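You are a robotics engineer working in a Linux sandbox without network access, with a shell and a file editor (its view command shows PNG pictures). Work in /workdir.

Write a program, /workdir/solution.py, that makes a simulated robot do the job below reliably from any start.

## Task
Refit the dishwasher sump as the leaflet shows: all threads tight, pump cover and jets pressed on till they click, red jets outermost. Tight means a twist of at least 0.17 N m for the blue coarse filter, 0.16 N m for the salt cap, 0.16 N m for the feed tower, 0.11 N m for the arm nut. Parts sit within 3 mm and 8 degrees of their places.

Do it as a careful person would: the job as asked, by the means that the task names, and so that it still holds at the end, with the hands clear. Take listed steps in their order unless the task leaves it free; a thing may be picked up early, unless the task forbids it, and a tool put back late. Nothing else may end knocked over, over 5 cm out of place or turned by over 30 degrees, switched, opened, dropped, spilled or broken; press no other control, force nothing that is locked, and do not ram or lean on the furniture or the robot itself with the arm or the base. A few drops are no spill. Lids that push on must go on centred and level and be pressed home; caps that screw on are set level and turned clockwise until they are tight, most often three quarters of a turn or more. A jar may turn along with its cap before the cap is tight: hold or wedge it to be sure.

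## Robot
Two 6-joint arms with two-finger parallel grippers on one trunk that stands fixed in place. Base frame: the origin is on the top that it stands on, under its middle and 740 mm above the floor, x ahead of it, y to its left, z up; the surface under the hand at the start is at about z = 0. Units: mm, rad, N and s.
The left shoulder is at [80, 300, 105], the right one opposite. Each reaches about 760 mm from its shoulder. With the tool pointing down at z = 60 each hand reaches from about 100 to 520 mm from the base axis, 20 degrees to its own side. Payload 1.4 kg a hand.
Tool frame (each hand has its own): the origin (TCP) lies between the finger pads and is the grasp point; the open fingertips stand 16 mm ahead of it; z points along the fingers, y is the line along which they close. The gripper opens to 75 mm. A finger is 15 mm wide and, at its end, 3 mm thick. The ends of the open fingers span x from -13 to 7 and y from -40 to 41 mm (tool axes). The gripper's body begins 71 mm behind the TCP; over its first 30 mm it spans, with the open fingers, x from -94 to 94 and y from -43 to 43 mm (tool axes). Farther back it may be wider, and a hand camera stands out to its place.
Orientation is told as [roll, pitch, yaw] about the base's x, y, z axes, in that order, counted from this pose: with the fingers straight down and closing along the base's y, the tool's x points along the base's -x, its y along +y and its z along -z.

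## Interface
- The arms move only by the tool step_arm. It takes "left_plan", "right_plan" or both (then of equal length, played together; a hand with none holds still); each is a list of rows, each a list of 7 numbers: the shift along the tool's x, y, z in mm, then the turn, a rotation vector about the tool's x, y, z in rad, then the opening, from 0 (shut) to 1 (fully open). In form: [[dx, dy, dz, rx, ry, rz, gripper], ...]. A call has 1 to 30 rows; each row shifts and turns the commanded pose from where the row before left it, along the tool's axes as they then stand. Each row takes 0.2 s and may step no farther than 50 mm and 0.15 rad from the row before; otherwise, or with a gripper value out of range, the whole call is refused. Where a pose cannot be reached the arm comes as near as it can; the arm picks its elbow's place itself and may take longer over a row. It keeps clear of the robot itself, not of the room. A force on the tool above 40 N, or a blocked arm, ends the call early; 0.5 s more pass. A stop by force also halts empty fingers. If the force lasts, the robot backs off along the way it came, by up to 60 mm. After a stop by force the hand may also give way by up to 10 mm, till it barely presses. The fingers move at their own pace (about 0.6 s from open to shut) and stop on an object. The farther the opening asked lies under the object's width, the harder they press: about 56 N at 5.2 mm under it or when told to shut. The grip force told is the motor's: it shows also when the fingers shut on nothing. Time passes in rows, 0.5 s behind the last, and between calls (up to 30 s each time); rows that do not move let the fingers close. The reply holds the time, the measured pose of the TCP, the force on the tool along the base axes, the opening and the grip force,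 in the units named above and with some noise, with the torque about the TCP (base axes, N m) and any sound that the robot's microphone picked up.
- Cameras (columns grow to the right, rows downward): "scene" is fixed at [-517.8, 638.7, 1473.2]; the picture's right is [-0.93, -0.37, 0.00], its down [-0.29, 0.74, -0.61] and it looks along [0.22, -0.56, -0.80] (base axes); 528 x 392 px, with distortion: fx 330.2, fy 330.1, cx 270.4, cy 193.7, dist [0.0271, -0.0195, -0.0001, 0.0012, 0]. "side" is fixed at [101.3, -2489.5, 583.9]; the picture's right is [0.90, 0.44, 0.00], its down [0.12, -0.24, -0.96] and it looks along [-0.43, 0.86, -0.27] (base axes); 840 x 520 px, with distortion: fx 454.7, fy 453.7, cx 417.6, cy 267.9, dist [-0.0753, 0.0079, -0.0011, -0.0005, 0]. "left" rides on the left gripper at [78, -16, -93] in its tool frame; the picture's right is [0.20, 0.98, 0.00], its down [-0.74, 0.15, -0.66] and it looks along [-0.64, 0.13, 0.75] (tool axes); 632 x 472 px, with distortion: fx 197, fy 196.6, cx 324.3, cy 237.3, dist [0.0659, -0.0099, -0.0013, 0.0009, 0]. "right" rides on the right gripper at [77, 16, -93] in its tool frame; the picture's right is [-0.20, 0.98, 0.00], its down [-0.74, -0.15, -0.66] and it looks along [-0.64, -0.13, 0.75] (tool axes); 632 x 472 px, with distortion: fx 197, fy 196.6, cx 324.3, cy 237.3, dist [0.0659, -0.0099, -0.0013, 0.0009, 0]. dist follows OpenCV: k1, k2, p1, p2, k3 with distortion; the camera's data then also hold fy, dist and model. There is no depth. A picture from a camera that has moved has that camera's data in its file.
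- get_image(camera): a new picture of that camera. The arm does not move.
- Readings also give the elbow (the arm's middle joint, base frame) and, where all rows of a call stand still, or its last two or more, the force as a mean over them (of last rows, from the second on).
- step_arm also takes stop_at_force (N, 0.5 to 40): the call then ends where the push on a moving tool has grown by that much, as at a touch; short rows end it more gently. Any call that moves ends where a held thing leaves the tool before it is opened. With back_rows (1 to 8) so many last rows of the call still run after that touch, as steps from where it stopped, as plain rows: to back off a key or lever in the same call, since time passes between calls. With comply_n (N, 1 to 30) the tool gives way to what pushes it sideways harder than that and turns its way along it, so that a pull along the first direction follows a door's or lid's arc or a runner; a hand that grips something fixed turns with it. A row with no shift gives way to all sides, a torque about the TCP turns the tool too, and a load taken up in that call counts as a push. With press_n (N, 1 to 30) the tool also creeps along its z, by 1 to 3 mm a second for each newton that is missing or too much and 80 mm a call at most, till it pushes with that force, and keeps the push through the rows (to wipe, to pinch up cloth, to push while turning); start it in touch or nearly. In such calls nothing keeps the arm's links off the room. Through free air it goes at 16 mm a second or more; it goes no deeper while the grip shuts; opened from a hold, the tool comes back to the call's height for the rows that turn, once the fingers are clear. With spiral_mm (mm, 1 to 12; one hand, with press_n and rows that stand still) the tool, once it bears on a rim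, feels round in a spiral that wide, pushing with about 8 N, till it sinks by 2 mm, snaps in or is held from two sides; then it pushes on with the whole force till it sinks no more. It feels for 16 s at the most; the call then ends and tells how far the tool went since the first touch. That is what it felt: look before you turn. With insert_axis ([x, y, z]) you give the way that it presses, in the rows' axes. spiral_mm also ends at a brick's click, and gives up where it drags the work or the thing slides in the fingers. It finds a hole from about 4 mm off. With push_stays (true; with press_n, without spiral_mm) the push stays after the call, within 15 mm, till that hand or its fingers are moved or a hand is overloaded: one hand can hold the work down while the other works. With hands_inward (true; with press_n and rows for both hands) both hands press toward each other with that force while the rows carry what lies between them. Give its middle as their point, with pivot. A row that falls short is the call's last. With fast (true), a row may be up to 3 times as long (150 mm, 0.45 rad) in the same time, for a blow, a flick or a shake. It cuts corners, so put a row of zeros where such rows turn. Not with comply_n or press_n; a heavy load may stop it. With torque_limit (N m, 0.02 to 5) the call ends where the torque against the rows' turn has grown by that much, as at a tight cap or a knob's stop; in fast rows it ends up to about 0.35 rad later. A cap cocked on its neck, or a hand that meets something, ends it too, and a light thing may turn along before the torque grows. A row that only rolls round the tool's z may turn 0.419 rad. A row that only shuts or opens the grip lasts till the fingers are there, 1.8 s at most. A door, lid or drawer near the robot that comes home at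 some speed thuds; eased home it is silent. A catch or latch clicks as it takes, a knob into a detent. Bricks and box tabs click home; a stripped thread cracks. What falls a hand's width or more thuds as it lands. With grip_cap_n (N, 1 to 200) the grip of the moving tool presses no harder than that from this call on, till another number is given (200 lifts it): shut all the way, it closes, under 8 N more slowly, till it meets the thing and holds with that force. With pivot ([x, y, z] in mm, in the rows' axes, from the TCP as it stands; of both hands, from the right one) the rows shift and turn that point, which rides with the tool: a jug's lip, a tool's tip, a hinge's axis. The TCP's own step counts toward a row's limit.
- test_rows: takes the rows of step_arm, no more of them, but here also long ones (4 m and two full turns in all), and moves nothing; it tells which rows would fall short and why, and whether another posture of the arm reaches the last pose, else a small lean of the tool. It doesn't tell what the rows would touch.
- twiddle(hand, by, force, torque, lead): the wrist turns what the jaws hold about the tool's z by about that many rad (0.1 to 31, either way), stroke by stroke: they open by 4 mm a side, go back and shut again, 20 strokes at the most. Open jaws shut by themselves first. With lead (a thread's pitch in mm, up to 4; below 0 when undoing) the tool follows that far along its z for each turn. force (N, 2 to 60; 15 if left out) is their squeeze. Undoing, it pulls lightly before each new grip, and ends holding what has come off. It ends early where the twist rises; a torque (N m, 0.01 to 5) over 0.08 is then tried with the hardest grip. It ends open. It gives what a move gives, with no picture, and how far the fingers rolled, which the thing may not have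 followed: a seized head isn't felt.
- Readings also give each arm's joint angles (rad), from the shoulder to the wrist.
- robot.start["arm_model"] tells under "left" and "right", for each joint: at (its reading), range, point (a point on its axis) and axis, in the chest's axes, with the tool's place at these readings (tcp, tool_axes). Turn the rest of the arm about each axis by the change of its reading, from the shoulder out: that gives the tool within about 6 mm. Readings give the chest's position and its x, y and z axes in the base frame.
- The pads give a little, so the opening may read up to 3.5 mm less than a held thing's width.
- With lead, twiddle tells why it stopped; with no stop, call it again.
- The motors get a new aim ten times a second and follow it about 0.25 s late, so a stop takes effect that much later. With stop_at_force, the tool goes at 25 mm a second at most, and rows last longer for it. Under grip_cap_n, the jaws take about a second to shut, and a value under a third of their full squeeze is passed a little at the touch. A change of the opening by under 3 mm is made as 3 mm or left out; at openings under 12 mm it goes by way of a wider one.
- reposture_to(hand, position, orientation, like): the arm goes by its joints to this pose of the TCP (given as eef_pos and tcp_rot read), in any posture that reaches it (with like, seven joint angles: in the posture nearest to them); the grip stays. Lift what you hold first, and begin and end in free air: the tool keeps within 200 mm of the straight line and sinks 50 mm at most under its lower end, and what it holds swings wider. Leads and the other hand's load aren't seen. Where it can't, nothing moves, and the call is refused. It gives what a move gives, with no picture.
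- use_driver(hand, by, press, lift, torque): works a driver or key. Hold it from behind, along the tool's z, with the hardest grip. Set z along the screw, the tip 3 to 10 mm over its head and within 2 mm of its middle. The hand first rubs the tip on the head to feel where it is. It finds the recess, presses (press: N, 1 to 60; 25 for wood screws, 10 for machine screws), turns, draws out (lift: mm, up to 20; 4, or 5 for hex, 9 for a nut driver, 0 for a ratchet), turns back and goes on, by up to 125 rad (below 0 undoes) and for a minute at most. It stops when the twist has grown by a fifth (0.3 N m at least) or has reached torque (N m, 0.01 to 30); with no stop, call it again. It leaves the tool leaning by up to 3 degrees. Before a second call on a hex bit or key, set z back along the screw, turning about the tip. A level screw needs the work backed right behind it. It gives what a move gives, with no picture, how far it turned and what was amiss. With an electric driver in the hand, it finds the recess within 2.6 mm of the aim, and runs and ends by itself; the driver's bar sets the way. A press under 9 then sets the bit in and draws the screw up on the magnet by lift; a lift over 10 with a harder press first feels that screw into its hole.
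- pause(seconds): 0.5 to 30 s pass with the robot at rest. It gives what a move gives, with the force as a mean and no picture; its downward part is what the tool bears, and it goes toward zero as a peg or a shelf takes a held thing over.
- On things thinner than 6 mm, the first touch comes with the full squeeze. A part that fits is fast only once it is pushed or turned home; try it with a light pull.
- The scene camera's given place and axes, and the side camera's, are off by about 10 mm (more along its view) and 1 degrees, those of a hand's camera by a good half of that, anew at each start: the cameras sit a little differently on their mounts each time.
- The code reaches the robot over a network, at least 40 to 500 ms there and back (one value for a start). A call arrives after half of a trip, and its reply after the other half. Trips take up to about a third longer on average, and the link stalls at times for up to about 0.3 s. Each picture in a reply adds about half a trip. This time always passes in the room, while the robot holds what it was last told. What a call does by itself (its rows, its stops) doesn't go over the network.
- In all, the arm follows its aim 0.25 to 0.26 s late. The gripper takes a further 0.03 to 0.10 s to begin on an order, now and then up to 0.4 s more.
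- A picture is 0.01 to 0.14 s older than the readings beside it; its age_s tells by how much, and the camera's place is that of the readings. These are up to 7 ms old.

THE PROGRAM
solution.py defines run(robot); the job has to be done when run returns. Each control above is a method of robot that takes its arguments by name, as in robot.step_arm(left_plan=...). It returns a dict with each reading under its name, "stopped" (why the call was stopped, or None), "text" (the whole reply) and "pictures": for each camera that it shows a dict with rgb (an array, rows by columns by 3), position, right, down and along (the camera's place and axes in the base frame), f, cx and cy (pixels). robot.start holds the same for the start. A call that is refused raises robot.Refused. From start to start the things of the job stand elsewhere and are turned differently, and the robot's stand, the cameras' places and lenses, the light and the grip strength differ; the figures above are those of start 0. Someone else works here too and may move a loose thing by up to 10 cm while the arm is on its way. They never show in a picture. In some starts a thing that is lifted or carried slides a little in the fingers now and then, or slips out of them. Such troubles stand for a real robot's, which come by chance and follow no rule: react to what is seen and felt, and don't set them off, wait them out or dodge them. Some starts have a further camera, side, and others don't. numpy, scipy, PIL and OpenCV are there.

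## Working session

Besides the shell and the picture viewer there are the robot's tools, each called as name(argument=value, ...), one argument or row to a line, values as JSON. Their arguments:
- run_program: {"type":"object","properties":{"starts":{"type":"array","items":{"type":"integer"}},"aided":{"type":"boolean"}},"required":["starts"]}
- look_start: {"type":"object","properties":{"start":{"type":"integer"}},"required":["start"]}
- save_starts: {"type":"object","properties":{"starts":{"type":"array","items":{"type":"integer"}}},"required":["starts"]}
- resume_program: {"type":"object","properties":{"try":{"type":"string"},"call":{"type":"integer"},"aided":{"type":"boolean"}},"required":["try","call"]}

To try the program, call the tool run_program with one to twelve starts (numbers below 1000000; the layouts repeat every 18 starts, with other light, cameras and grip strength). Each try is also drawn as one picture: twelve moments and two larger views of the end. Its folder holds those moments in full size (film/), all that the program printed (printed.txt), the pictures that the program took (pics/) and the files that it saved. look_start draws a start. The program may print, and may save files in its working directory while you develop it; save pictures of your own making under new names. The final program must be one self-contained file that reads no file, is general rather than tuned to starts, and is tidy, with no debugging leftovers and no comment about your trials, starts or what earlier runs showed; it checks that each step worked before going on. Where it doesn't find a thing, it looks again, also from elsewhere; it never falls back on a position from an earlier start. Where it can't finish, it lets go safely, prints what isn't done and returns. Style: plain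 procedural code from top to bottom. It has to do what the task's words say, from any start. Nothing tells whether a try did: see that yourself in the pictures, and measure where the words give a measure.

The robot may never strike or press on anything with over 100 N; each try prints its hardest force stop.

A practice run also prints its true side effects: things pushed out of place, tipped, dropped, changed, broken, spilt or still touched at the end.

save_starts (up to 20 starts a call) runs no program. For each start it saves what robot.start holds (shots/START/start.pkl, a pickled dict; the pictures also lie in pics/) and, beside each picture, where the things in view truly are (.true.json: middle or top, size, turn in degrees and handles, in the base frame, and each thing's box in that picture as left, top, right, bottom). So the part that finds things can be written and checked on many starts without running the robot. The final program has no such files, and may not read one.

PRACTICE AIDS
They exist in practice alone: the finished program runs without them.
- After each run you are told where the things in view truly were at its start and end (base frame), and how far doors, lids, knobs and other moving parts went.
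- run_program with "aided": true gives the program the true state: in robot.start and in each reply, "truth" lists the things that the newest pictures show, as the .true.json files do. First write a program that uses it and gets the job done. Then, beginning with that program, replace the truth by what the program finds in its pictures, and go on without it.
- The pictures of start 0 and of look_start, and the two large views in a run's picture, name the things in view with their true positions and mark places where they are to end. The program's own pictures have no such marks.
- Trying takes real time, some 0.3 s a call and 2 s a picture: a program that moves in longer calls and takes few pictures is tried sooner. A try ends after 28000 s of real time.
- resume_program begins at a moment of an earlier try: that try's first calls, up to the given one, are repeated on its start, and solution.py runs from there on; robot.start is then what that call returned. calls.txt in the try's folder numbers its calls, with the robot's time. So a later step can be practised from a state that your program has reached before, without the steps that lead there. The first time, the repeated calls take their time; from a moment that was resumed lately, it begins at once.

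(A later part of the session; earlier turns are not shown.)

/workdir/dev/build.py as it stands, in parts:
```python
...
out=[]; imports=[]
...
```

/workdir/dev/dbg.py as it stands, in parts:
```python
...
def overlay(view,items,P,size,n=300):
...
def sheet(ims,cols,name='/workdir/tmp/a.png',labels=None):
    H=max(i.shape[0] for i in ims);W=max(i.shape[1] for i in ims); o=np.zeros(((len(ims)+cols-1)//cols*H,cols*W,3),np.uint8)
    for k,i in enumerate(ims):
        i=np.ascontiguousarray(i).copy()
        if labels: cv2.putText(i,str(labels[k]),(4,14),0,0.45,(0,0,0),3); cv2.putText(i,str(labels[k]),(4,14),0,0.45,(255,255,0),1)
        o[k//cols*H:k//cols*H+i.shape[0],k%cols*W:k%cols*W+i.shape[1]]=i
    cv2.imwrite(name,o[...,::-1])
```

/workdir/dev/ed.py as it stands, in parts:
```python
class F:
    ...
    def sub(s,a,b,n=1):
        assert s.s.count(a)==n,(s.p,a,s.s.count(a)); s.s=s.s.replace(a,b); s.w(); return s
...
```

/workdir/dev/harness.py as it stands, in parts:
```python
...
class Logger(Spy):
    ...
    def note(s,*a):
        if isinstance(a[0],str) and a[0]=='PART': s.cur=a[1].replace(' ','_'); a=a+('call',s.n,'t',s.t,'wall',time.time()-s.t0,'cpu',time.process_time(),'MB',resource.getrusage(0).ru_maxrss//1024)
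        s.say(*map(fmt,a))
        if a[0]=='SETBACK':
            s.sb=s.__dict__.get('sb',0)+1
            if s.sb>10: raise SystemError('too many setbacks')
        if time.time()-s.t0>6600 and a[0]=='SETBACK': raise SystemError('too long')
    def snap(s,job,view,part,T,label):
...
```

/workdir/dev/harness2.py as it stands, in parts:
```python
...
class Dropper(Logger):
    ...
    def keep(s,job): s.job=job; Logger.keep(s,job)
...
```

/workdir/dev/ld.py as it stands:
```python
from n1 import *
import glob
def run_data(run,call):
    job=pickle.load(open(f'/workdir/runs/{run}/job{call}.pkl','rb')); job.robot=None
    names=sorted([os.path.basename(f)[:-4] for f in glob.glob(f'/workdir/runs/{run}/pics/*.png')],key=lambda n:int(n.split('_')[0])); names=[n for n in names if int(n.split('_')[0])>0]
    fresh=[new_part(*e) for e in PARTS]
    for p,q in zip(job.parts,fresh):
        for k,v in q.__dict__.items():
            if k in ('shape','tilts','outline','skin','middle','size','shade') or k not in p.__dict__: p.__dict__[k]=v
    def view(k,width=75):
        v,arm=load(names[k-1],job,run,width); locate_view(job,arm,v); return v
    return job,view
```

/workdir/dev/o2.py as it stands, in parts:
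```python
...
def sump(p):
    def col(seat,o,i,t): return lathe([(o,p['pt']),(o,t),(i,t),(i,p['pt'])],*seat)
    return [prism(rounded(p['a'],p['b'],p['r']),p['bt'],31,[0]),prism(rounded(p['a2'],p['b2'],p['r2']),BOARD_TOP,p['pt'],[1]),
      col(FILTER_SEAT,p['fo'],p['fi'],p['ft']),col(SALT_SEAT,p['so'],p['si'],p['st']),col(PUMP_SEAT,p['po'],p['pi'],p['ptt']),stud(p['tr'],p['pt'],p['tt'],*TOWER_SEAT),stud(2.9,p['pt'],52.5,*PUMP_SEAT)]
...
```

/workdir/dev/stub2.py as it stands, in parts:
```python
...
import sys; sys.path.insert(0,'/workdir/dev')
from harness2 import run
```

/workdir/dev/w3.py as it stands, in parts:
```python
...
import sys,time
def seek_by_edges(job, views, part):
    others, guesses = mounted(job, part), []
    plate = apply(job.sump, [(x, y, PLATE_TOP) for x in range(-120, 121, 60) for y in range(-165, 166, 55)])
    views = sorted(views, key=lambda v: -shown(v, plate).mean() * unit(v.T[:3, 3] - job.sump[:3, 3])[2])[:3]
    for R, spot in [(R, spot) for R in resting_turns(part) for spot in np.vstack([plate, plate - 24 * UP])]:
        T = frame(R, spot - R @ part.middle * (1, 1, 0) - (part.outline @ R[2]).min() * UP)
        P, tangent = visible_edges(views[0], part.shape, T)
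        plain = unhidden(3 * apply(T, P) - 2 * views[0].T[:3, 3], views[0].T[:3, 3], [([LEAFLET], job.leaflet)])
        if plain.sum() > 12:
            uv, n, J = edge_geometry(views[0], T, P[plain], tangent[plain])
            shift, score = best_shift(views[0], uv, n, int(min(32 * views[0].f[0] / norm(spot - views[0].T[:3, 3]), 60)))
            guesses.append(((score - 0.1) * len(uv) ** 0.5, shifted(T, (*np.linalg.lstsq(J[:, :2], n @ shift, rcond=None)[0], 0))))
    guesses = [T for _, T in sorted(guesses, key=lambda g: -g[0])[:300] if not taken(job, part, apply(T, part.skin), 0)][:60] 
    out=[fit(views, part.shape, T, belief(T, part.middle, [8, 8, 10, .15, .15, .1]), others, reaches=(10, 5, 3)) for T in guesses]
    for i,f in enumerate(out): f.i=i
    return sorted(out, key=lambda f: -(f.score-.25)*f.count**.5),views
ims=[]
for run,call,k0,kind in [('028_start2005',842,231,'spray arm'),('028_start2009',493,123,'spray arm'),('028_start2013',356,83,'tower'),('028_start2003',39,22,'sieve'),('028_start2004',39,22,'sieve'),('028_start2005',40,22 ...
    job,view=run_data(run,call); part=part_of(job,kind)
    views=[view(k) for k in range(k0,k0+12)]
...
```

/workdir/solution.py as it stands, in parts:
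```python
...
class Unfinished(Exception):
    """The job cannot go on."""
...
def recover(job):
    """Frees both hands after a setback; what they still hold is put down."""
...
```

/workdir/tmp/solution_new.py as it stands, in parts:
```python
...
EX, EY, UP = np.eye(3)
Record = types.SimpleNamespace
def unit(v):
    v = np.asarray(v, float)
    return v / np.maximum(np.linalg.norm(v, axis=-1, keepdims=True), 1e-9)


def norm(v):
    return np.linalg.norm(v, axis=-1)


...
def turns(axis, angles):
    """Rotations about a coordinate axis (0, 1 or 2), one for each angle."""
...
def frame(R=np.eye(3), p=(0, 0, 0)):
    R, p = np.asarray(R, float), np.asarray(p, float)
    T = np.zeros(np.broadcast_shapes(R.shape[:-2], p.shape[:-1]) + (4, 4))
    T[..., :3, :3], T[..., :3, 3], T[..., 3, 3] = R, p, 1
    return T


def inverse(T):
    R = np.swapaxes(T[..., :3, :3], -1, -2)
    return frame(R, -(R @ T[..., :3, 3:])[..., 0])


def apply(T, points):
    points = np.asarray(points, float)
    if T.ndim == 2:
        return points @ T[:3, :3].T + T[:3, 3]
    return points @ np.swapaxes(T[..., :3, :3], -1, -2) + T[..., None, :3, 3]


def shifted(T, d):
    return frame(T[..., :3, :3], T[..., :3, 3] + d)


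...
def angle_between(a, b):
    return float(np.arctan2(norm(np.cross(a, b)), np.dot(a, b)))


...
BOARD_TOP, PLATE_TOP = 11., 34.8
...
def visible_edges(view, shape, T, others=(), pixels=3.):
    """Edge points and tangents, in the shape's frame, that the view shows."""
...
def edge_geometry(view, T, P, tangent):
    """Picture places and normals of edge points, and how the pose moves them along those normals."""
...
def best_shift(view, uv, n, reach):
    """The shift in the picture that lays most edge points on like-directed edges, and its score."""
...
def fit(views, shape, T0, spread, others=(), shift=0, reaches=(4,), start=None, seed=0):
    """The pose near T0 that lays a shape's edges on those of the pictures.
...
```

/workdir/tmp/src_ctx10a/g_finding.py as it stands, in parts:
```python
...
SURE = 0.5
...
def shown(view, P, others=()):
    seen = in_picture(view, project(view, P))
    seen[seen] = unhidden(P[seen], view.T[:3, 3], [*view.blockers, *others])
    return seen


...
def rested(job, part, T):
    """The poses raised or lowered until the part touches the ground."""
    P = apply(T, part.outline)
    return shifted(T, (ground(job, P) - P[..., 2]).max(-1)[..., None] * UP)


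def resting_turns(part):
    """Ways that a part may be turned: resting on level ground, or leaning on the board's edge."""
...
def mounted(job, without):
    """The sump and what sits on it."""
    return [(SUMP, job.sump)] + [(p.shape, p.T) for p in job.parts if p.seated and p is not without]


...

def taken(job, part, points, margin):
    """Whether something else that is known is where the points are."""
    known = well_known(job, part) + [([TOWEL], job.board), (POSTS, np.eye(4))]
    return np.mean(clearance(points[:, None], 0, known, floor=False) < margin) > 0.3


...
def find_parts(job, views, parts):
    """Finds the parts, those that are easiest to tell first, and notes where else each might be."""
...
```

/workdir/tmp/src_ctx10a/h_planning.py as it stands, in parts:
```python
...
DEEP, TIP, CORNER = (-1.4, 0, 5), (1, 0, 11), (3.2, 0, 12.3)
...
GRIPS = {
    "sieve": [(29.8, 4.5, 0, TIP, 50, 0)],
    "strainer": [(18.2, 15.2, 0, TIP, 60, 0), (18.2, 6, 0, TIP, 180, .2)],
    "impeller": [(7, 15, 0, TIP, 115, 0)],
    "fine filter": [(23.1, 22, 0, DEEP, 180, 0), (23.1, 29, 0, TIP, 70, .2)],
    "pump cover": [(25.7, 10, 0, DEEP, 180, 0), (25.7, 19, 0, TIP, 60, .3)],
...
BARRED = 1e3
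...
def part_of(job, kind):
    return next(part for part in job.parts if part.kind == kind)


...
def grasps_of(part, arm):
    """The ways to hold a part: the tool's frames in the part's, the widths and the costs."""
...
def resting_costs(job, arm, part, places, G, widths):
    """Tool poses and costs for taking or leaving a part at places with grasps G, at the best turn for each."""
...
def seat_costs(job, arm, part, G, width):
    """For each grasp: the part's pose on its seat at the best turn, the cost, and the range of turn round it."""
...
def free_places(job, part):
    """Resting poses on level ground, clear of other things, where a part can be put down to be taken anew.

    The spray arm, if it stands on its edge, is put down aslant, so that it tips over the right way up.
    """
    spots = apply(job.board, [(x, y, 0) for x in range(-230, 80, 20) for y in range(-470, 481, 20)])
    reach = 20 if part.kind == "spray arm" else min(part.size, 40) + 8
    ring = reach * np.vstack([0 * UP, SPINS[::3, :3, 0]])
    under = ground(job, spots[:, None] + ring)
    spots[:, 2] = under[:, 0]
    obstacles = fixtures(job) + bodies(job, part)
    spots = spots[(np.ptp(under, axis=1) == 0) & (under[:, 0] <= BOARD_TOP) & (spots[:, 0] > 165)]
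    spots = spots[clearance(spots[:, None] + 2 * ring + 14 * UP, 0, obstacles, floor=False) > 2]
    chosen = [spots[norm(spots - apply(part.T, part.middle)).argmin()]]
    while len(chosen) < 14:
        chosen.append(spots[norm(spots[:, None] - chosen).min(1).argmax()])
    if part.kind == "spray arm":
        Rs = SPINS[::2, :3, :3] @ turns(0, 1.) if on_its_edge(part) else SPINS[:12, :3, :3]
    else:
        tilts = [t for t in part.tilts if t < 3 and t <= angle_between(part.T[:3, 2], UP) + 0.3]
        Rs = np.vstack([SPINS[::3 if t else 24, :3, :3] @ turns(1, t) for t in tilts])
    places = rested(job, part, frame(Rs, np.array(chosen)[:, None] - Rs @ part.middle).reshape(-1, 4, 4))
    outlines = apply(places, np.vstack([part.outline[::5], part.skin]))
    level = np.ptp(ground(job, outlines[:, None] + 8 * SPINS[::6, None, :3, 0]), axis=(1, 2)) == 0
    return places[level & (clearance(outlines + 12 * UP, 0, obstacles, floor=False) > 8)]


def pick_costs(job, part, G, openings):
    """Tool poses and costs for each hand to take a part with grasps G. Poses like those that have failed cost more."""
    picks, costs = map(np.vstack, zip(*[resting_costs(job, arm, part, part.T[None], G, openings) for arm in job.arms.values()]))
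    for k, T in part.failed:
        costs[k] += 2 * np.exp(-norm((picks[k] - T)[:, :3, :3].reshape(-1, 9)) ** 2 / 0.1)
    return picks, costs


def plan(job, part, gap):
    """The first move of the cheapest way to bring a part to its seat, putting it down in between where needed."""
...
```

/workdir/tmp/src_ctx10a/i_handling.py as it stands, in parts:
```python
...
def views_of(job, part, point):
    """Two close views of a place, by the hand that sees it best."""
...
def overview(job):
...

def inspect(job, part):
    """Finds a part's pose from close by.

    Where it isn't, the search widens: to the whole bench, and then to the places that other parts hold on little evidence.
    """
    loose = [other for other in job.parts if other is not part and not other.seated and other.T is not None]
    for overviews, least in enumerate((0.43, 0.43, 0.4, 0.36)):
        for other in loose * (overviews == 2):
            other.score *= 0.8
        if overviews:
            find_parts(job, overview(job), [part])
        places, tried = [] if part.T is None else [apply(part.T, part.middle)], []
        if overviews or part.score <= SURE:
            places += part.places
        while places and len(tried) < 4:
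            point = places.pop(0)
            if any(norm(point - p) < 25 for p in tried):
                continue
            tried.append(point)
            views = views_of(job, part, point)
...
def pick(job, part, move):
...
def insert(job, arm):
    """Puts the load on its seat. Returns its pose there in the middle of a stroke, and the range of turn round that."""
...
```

```bash
cd /workdir; python - <<'E'
import sys; sys.path.insert(0,'dev')
from ed import F
F('src/g_finding.py').sub('''def taken(job, part, points, margin):''','''def seek_by_edges(job, views, part):
    """The best fit of a long part on or beside the sump, where its grey does not stand out."""
    plate = apply(job.sump, [(x, y, PLATE_TOP) for x in range(-120, 121, 60) for y in range(-165, 166, 55)])
    views = sorted(views, key=lambda v: -shown(v, plate).mean() * unit(v.T[:3, 3] - job.sump[:3, 3])[2])[:3]
    view, guesses = views[0], []
    for R, spot in [(R, spot) for R in resting_turns(part) for spot in np.vstack([plate, plate * (1, 1, 0) + BOARD_TOP * UP])]:
        T = frame(R, spot - (part.outline @ R[2]).min() * UP)
        P, tangent = visible_edges(view, part.shape, T)
        if len(P) > 12:
            uv, n, J = edge_geometry(view, T, P, tangent)
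            shift, score = best_shift(view, uv, n, int(min(32 * view.f[0] / norm(spot - view.T[:3, 3]), 60)))
            slide = np.linalg.lstsq(J[:, :2], n @ shift, rcond=None)[0]
            guesses.append(((score - 0.1) * len(P) ** 0.5, shifted(T, (*slide, 0))))
    guesses = [T for _, T in sorted(guesses, key=lambda g: -g[0])[:400] if not taken(job, part, apply(T, part.skin), 0)]
    fits = [fit(views, part.shape, T, [8, 8, 10, .2, .2, .1], mounted(job, part), reaches=(10, 5, 3)) for T in guesses[:80]]
    return max(fits, key=lambda f: (f.score - 0.25) * f.count ** 0.5, default=Record(score=0.))


def taken(job, part, points, margin):''')
F('src/i_handling.py').sub('''def inspect(job, part):''','''def see_by_sump(job, views, part):
    """Tells whether a part that has fallen is seen on or beside the sump, in the views and then from close by."""
    found = seek_by_edges(job, views, part)
    note(job, "  by edges", found.score, found.score and apply(found.T, part.middle))
    if found.score > 0.45:
        views = views_of(job, part, apply(found.T, part.middle))
        found = fit(views, part.shape, found.T, [4, 4, 4, .05, .05, .05], mounted(job, part), reaches=(6, 3))
        for view in views: snap(job, view, part, found.T, "fallen %.2f" % found.score)  # DEV
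    if found.score > 0.45:
        part.T, part.score = found.T, 1.
    return found.score > 0.45


def inspect(job, part):''').sub('''            find_parts(job, overview(job), [part])
        places, tried''','''            views = overview(job)
            find_parts(job, views, [part])
            if part.kind == "spray arm" and part.score <= SURE and see_by_sump(job, views, part):
                return
        places, tried''')
E
cat > dev/w4.py <<'E'
from ld import *
import sys,time
import h_planning
h_planning.note=lambda job,*a: print(*a)
for run,call,k0,kind in [('028_start2005',842,231,'spray arm'),('028_start2009',493,123,'spray arm')]:
    job,view=run_data(run,call); part=part_of(job,kind)
    views=[view(k) for k in range(k0,k0+12)]
    t=time.time(); f=seek_by_edges(job,views,part); print(run,time.time()-t,f.score,f.count,apply(f.T,part.middle))
    part.T=f.T
    for gap in (7,3.5):
        m=plan(job,part,gap); print(gap,m and (m.width,apply(inverse(part.T),m.pick[:3,3]),m.place))
job,view=run_data('028_start2002',113); part=part_of(job,'impeller')
for extra in ([(7,15,0,CORNER,115,.5)],[(7,12,0,CORNER,115,.5)],[(7,10,0,TIP,115,.5)]):
  h_planning.GRIPS['impeller']=[(7, 15, 0, TIP, 115, 0)]+extra; print(extra)
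  for p,a in (((278,-8,22),0),((176,220,15),1),((350,-250,15),2),((350,300,15),4)):
    part.T=rested(job,part,frame(turns(2,a)@turns(1,np.radians(113)),p))
    m=plan(job,part,7)
E
cd dev; python w4.py
```

```text
028_start2005 27.5962336063385 0.6179063413114076 662 [276.1  75.3  23.7]
  plan left 1003.0649410058288 lean 29.999999999999996 46.2 joints [-0.91, 0.48, 1.61, 1.44, -0.28, -2.52] False
7 None
  plan right 5.547260399671481 lean 29.999999999999996 27.4 joints [0.8, 0.12, 2.09, 0.5, -0.4, -0.69] False
3.5 (np.float64(27.4), array([-100.6,    0. ,   20.2]), None)
028_start2009 26.033851861953735 0.6530013884484338 578 [334.4  35.7  47.6]
  plan left 3.7635221005149244 lean 29.999999999999996 46.2 joints [-0.79, 0.13, 2.0, 0.49, -0.07, -0.1] False
7 (np.float64(46.2), array([ 4.6,  0. , 20.2]), None)
  plan left 3.8169105422618683 lean 29.999999999999996 46.2 joints [-0.79, 0.13, 2.0, 0.49, -0.07, -0.1] False
3.5 (np.float64(46.2), array([ 4.6,  0. , 20.2]), None)
[(7, 15, 0, (3.2, 0, 12.3), 115, 0.5)]
  plan left 1002.5507735411406 lean 15.000000000000014 14 joints [-0.64, 1.85, 0.26, 2.8, 0.62, 0.11] False
  plan left 1002.5507735411406 lean 15.000000000000014 14 joints [0.37, 1.28, 1.97, 1.66, 0.62, 0.1] False
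  plan left 1002.5507735411406 lean 15.000000000000014 14 joints [-1.05, 1.26, 1.79, -1.61, 0.09, 3.12] False
  plan left 1002.5507735411406 lean 15.000000000000014 14 joints [-0.68, 1.51, 2.22, -3.47, -1.44, -1.82] False
[(7, 12, 0, (3.2, 0, 12.3), 115, 0.5)]
  plan left 1002.5507735411406 lean 15.000000000000014 14 joints [-0.64, 1.85, 0.26, 2.8, 0.62, 0.11] False
  plan left 1002.5507735411406 lean 15.000000000000014 14 joints [0.37, 1.28, 1.97, 1.66, 0.62, 0.1] False
  plan left 1002.5507735411406 lean 15.000000000000014 14 joints [-1.05, 1.26, 1.79, -1.61, 0.09, 3.12] False
  plan left 1002.5507735411406 lean 15.000000000000014 14 joints [-0.68, 1.51, 2.22, -3.47, -1.44, -1.82] False
[(7, 10, 0, (1, 0, 11), 115, 0.5)]
  plan left 1002.5507735411406 lean 15.000000000000014 14 joints [-0.64, 1.85, 0.26, 2.8, 0.62, 0.11] False
  plan left 1002.5507735411406 lean 15.000000000000014 14 joints [0.37, 1.28, 1.97, 1.66, 0.62, 0.1] False
  plan left 1002.5507735411406 lean 15.000000000000014 14 joints [-1.05, 1.26, 1.79, -1.61, 0.09, 3.12] False
  plan left 1002.5507735411406 lean 15.000000000000014 14 joints [-0.68, 1.51, 2.22, -3.47, -1.44, -1.82] False
```

```bash
cd /workdir; cat > dev/w5.py <<'E'
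from ld import *
import sys,time
import h_planning
job,view=run_data('028_start2002',113); part=part_of(job,'impeller')
for gr in ([(7,15,0,TIP,115,.5)],[(7,15,0,CORNER,115,.5)],[(7,12,0,CORNER,115,.5)],[(7,10,0,TIP,115,.5)],[(7,6,0,TIP,115,.5)]):
    h_planning.GRIPS['impeller']=gr; print(gr)
    part.T=rested(job,part,frame(turns(2,1.)@turns(1,np.radians(113)),(350,-250,15)))
    G,w,own=grasps_of(part,job.arms['left']); lean=np.degrees(np.arctan2(G[:,0,2],-G[:,2,2])).round()
    picks,costs=pick_costs(job,part,G,w+14); print(' pick',lean[costs.min(0)<BARRED])
    places=free_places(job,part); up=places[:,2,2]>.9
    stops=np.stack([resting_costs(job,arm,part,places,G,w+14)[1] for arm in job.arms.values()],1)
    print(' up',lean[stops[up].min((0,1))<BARRED]); print(' lying',lean[stops[~up].min((0,1))<BARRED])
    print(' seat',lean[np.min([seat_costs(job,arm,part,G,14)[1] for arm in job.arms.values()],0)<BARRED])
ims=[]
for k in (43,44): 
    v=view(k); ims.append(overlay(v,[],np.array([278,-8,22.]),80,400))
for k in range(45,49): 
    v=view(k,30); ims.append(overlay(v,[],apply(v.tool,(0,0,15)),110,400))
sheet(ims,3)
E
cd dev; python w5.py
```

```text
[(7, 15, 0, (1, 0, 11), 115, 0.5)]
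 pick [100. 110.]
 up [-45. -40. -35. -30. -25. -20. -15. -10.  -5.   0.   5.  10.  15.  20.  25.  30.  35.  40.  45.  50.]
 lying [-110. -100.  -90.  -80.   80.   90.  100.  110.]
 seat [-55. -50. -45. -40. -35. -30. -25. -20. -15. -10.  -5.   0.   5.  10.  15.  20.  25.  30.  35.  40.  45.  50.  55.  60.]
[(7, 15, 0, (3.2, 0, 12.3), 115, 0.5)]
 pick [100. 110.]
 up [-45. -40. -35. -30. -25. -20. -15. -10.  -5.   0.   5.  10.  15.  20.  25.  30.  35.  40.  45.  50.]
 lying [-110. -100.  -90.  -80.  -70.   80.   90.  100.  110.]
 seat [-55. -50. -45. -40. -35. -30. -25. -20. -15. -10.  -5.   0.   5.  10.  15.  20.  25.  30.  35.  40.  45.  50.  55.  60.]
[(7, 12, 0, (3.2, 0, 12.3), 115, 0.5)]
 pick [100. 110.]
 up [-45. -40. -35. -30. -25. -20. -15. -10.  -5.   0.   5.  10.  15.  20.  25.  30.  35.  40.  45.  50.]
 lying [-110. -100.  -90.  -80.  -70.   80.   90.  100.  110.]
 seat [-50. -45. -40. -35. -30. -25. -20. -15. -10.  -5.   0.   5.  10.  15.  20.  25.  30.  35.  40.  45.  50.  55.  60.]
[(7, 10, 0, (1, 0, 11), 115, 0.5)]
 pick [100. 110.]
 up [-45. -40. -35. -30. -25. -20. -15. -10.  -5.   0.   5.  10.  15.  20.  25.  30.  35.  40.  45.  50.]
 lying [-110. -100.  -90.  -80.  -70.   80.   90.  100.  110.]
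 seat []
[(7, 6, 0, (1, 0, 11), 115, 0.5)]
 pick [-80.  80.  90. 100. 110.]
 up [-40. -35. -30. -25. -20. -15. -10.  -5.   0.   5.  10.  15.  20.  25.  30.  35.  40.  45.]
 lying [-110. -100.  -90.  -80.  -70.   70.   80.   90.  100.  110.]
 seat []
```

View /workdir/tmp/a.png

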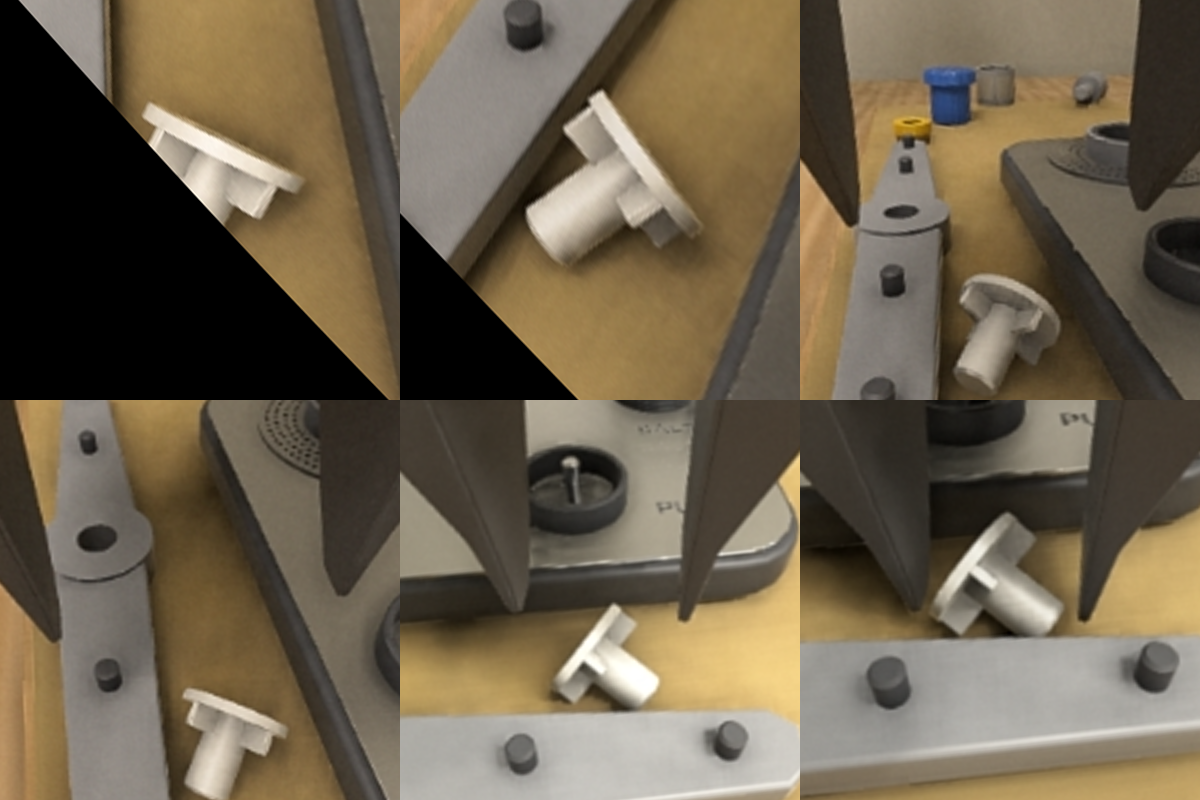

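```bash
cd /workdir; python - <<'E'
import sys; sys.path.insert(0,'dev')
from ed import F
F('src/h_planning.py').sub('''    The spray arm, if it stands on its edge, is put down aslant, so that it tips over the right way up.''','''    The spray arm on its edge and the impeller on its side are put down aslant, so that they tip over the right way up.''').sub('''        tilts = [t for t in part.tilts if t < 3 and t <= angle_between(part.T[:3, 2], UP) + 0.3]
''','''        tilts = [*part.tilts] + [0.88] * (part.kind == "impeller")
        tilts = [t for t in tilts if t < 3 and t <= angle_between(part.T[:3, 2], UP) + 0.3]
''')
E
cat > dev/w4.py <<'E'
from ld import *
import sys,time
import h_planning
h_planning.note=lambda job,*a: print(*a)
job,view=run_data('028_start2002',113); part=part_of(job,'impeller')
for p,a in (((278,-8,22),0),((176,220,15),1),((350,-250,15),2),((350,300,15),4)):
    part.T=rested(job,part,frame(turns(2,a)@turns(1,np.radians(113)),p))
    m=plan(job,part,7); print(m and (m.place[:3,3],m.place[2,2]))
E
cd dev; python w4.py; cd ..; cat dev/harness.py; cat dev/stub.py; cat tmp/resume.txt
```

```text
  plan left 1002.5507735411406 lean 15.000000000000014 14 joints [-0.64, 1.85, 0.26, 2.8, 0.62, 0.11] False
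None
  plan left 7.376659786727359 lean 90.00000000000001 14 joints [0.19, -0.06, 2.49, 1.03, 0.28, -0.77] True
(array([ 168.9, -130.7,   13.1]), np.float64(0.6371511441985802))
  plan right 6.726822242361246 lean 100.00000000000001 14 joints [0.53, 0.18, 2.08, 0.95, 0.19, -1.47] True
(array([ 288.9, -145. ,   24.1]), np.float64(0.6371511441985802))
  plan left 7.164587090908145 lean -89.99999999999999 14 joints [-0.11, -0.04, 2.25, 0.71, -0.33, -0.93] True
(array([476.1, 352. ,  24.1]), np.float64(0.6371511441985802))
from dbg import *
import j_job, traceback, resource
from j_job import *
TN={'impeller':'pump impeller','coarse filter':'blue coarse filter','bearing ring':'yellow bearing ring'}
def fmt(x):
    if isinstance(x,(float,np.floating)): return '%.2f'%x
    if isinstance(x,np.ndarray): return '['+' '.join('%.1f'%v for v in x.ravel())+']'
    if isinstance(x,(list,tuple)): return '('+' '.join(map(fmt,x))+')'
    return str(x)
class Logger(Spy):
    def __init__(s,robot): Spy.__init__(s,robot); s.k=0; s.last=[]; s.t0=time.time(); s.cur='x'; os.makedirs('snaps',exist_ok=True)
    def note_truth(s,r):
        if r.get('truth'):
            s.last=r['truth']
            for t in s.last:
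                if t['name']=='dishwasher sump': s.sump=t
    def note(s,*a):
        if isinstance(a[0],str) and a[0]=='PART': s.cur=a[1].replace(' ','_'); a=a+('call',s.n,'t',s.t,'wall',time.time()-s.t0,'cpu',time.process_time(),'MB',resource.getrusage(0).ru_maxrss//1024)
        s.say(*map(fmt,a))
        if a[0]=='SETBACK':
            s.sb=s.__dict__.get('sb',0)+1
            if s.sb>10: raise SystemError('too many setbacks')
        if time.time()-s.t0>6600 and a[0]=='SETBACK': raise SystemError('too long')
    def snap(s,job,view,part,T,label):
        s.k+=1; im=overlay(view,[(part.shape,T)],apply(T,part.middle),max(70,3.2*min(part.size,100)),220)
        cv2.putText(im,'%d %s p%d'%(s.k,label,s.pics),(3,12),0,0.4,(0,0,0),3); cv2.putText(im,'%d %s p%d'%(s.k,label,s.pics),(3,12),0,0.4,(255,255,0),1)
        cv2.imwrite('snaps/%03d_%s.jpg'%(s.k,s.cur),im[...,::-1])
        if s.last and hasattr(s,'sump') and s.__dict__.get('sump'):
            su=s.sump; S=frame(turns(2,np.radians((su['yaw']+180)%180-90)),[*su['centre'][:2],0]); mine=apply(S@inverse(job.sump),apply(T,part.middle))
            ts=[t for t in s.last if t['name']==TN.get(part.name,part.name)]
            if ts:
                t=min(ts,key=lambda t:norm(t['centre']-mine)); s.say('      #%d p%d %s: mine-true'%(s.k,s.pics,label),fmt(mine-t['centre']),'true',t['centre'],'tilt',t.get('tilt'),'yaw',t['yaw'],t.get('foot_top_z'))
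                return
        s.say('      #%d p%d %s'%(s.k,s.pics,label))
    def keep(s,job):
        d=dict(job.__dict__); d.pop('robot'); pickle.dump(Record(**d),open(f'job{s.n}.pkl','wb')); s.say('KEEP',s.n)
    def resumed(s,job):
        if s.start['t']==0: return job
        w=open('/workdir/tmp/resume.txt').read().split('\n'); f,n=w[0].split(); job=pickle.load(open(f,'rb')); job.robot=s; s.n=int(n)
        for p in job.parts:
            for k,v in new_part(*PARTS[0]).__dict__.items(): p.__dict__.setdefault(k,v)
        for p in job.parts: p.tilts=[new_part(*e) for e in PARTS if e[0]==p.name][0].tilts
        exec('\n'.join(w[1:]),globals(),dict(job=job,start=s.start)); return job
    def __getattr__(s,m):
        if m in ('sump',): raise AttributeError(m)
        return Spy.__getattr__(s,m)
def run(robot):
    L=Logger(robot)
    try: j_job.run(L)
    except Exception: L.say(traceback.format_exc()); print(traceback.format_exc()[-500:])
    L.note('PART','end')
import os; os.environ['OPENBLAS_NUM_THREADS']='1'; os.environ['OMP_NUM_THREADS']='1'
import sys; sys.path.insert(0,'/workdir/dev')
from harness import run
/workdir/runs/024_start1005/job704.pkl 718
for arm in job.arms.values(): take_readings(arm,start); arm.aim=arm.q; arm.aim_checks=0; arm.opening=start[arm.name+'_gripper_width']
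job.leaflet=job.board@frame(p=(126.7,6.5,0))
p=[p for p in job.parts if p.name=='red jet' and not p.seated][0]; p.setbacks=1; p.score=0.; p.places=[]; p.T=rested(job,p,frame(turns(0,1.57),(519,-128,10)))
```

```bash
cd /workdir; cat > dev/harness3.py <<'E'
# fault injection on the impeller and the spray arm only; shortened job
from harness2 import *
class D3(Dropper):
    def arm_part(s,part):
        s.todo=[]
        if not part.seated: s.todo=['travel']*{'spray arm':4,'impeller':1}.get(part.name,0)
def run(robot):
    L=D3(robot); install0=j_job.install; fasten0=j_job.fasten
    def fasten(job,part):
        if part.kind in ('salt cap','coarse filter'): part.fast=True
        else: fasten0(job,part)
    def install(job,part):
        if part.kind=='nut': raise Unfinished('end of test')
        L.arm_part(part)
        try: install0(job,part)
        except Unfinished as e:
            L.say('LOST',part.name,e); print('LOST',e); L.keep(job)
            if part.kind!='impeller': raise
            recover(job)
    j_job.install=install; j_job.fasten=fasten
    try: j_job.run(L)
    except Exception: L.say(traceback.format_exc()); print(traceback.format_exc()[-500:])
    L.note('PART','end')
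E
sed 's/harness2/harness3/' dev/stub2.py > dev/stub3.py; cp dev/stub3.py solution.py; python -c "import solution"
```

```text
(no output)
```

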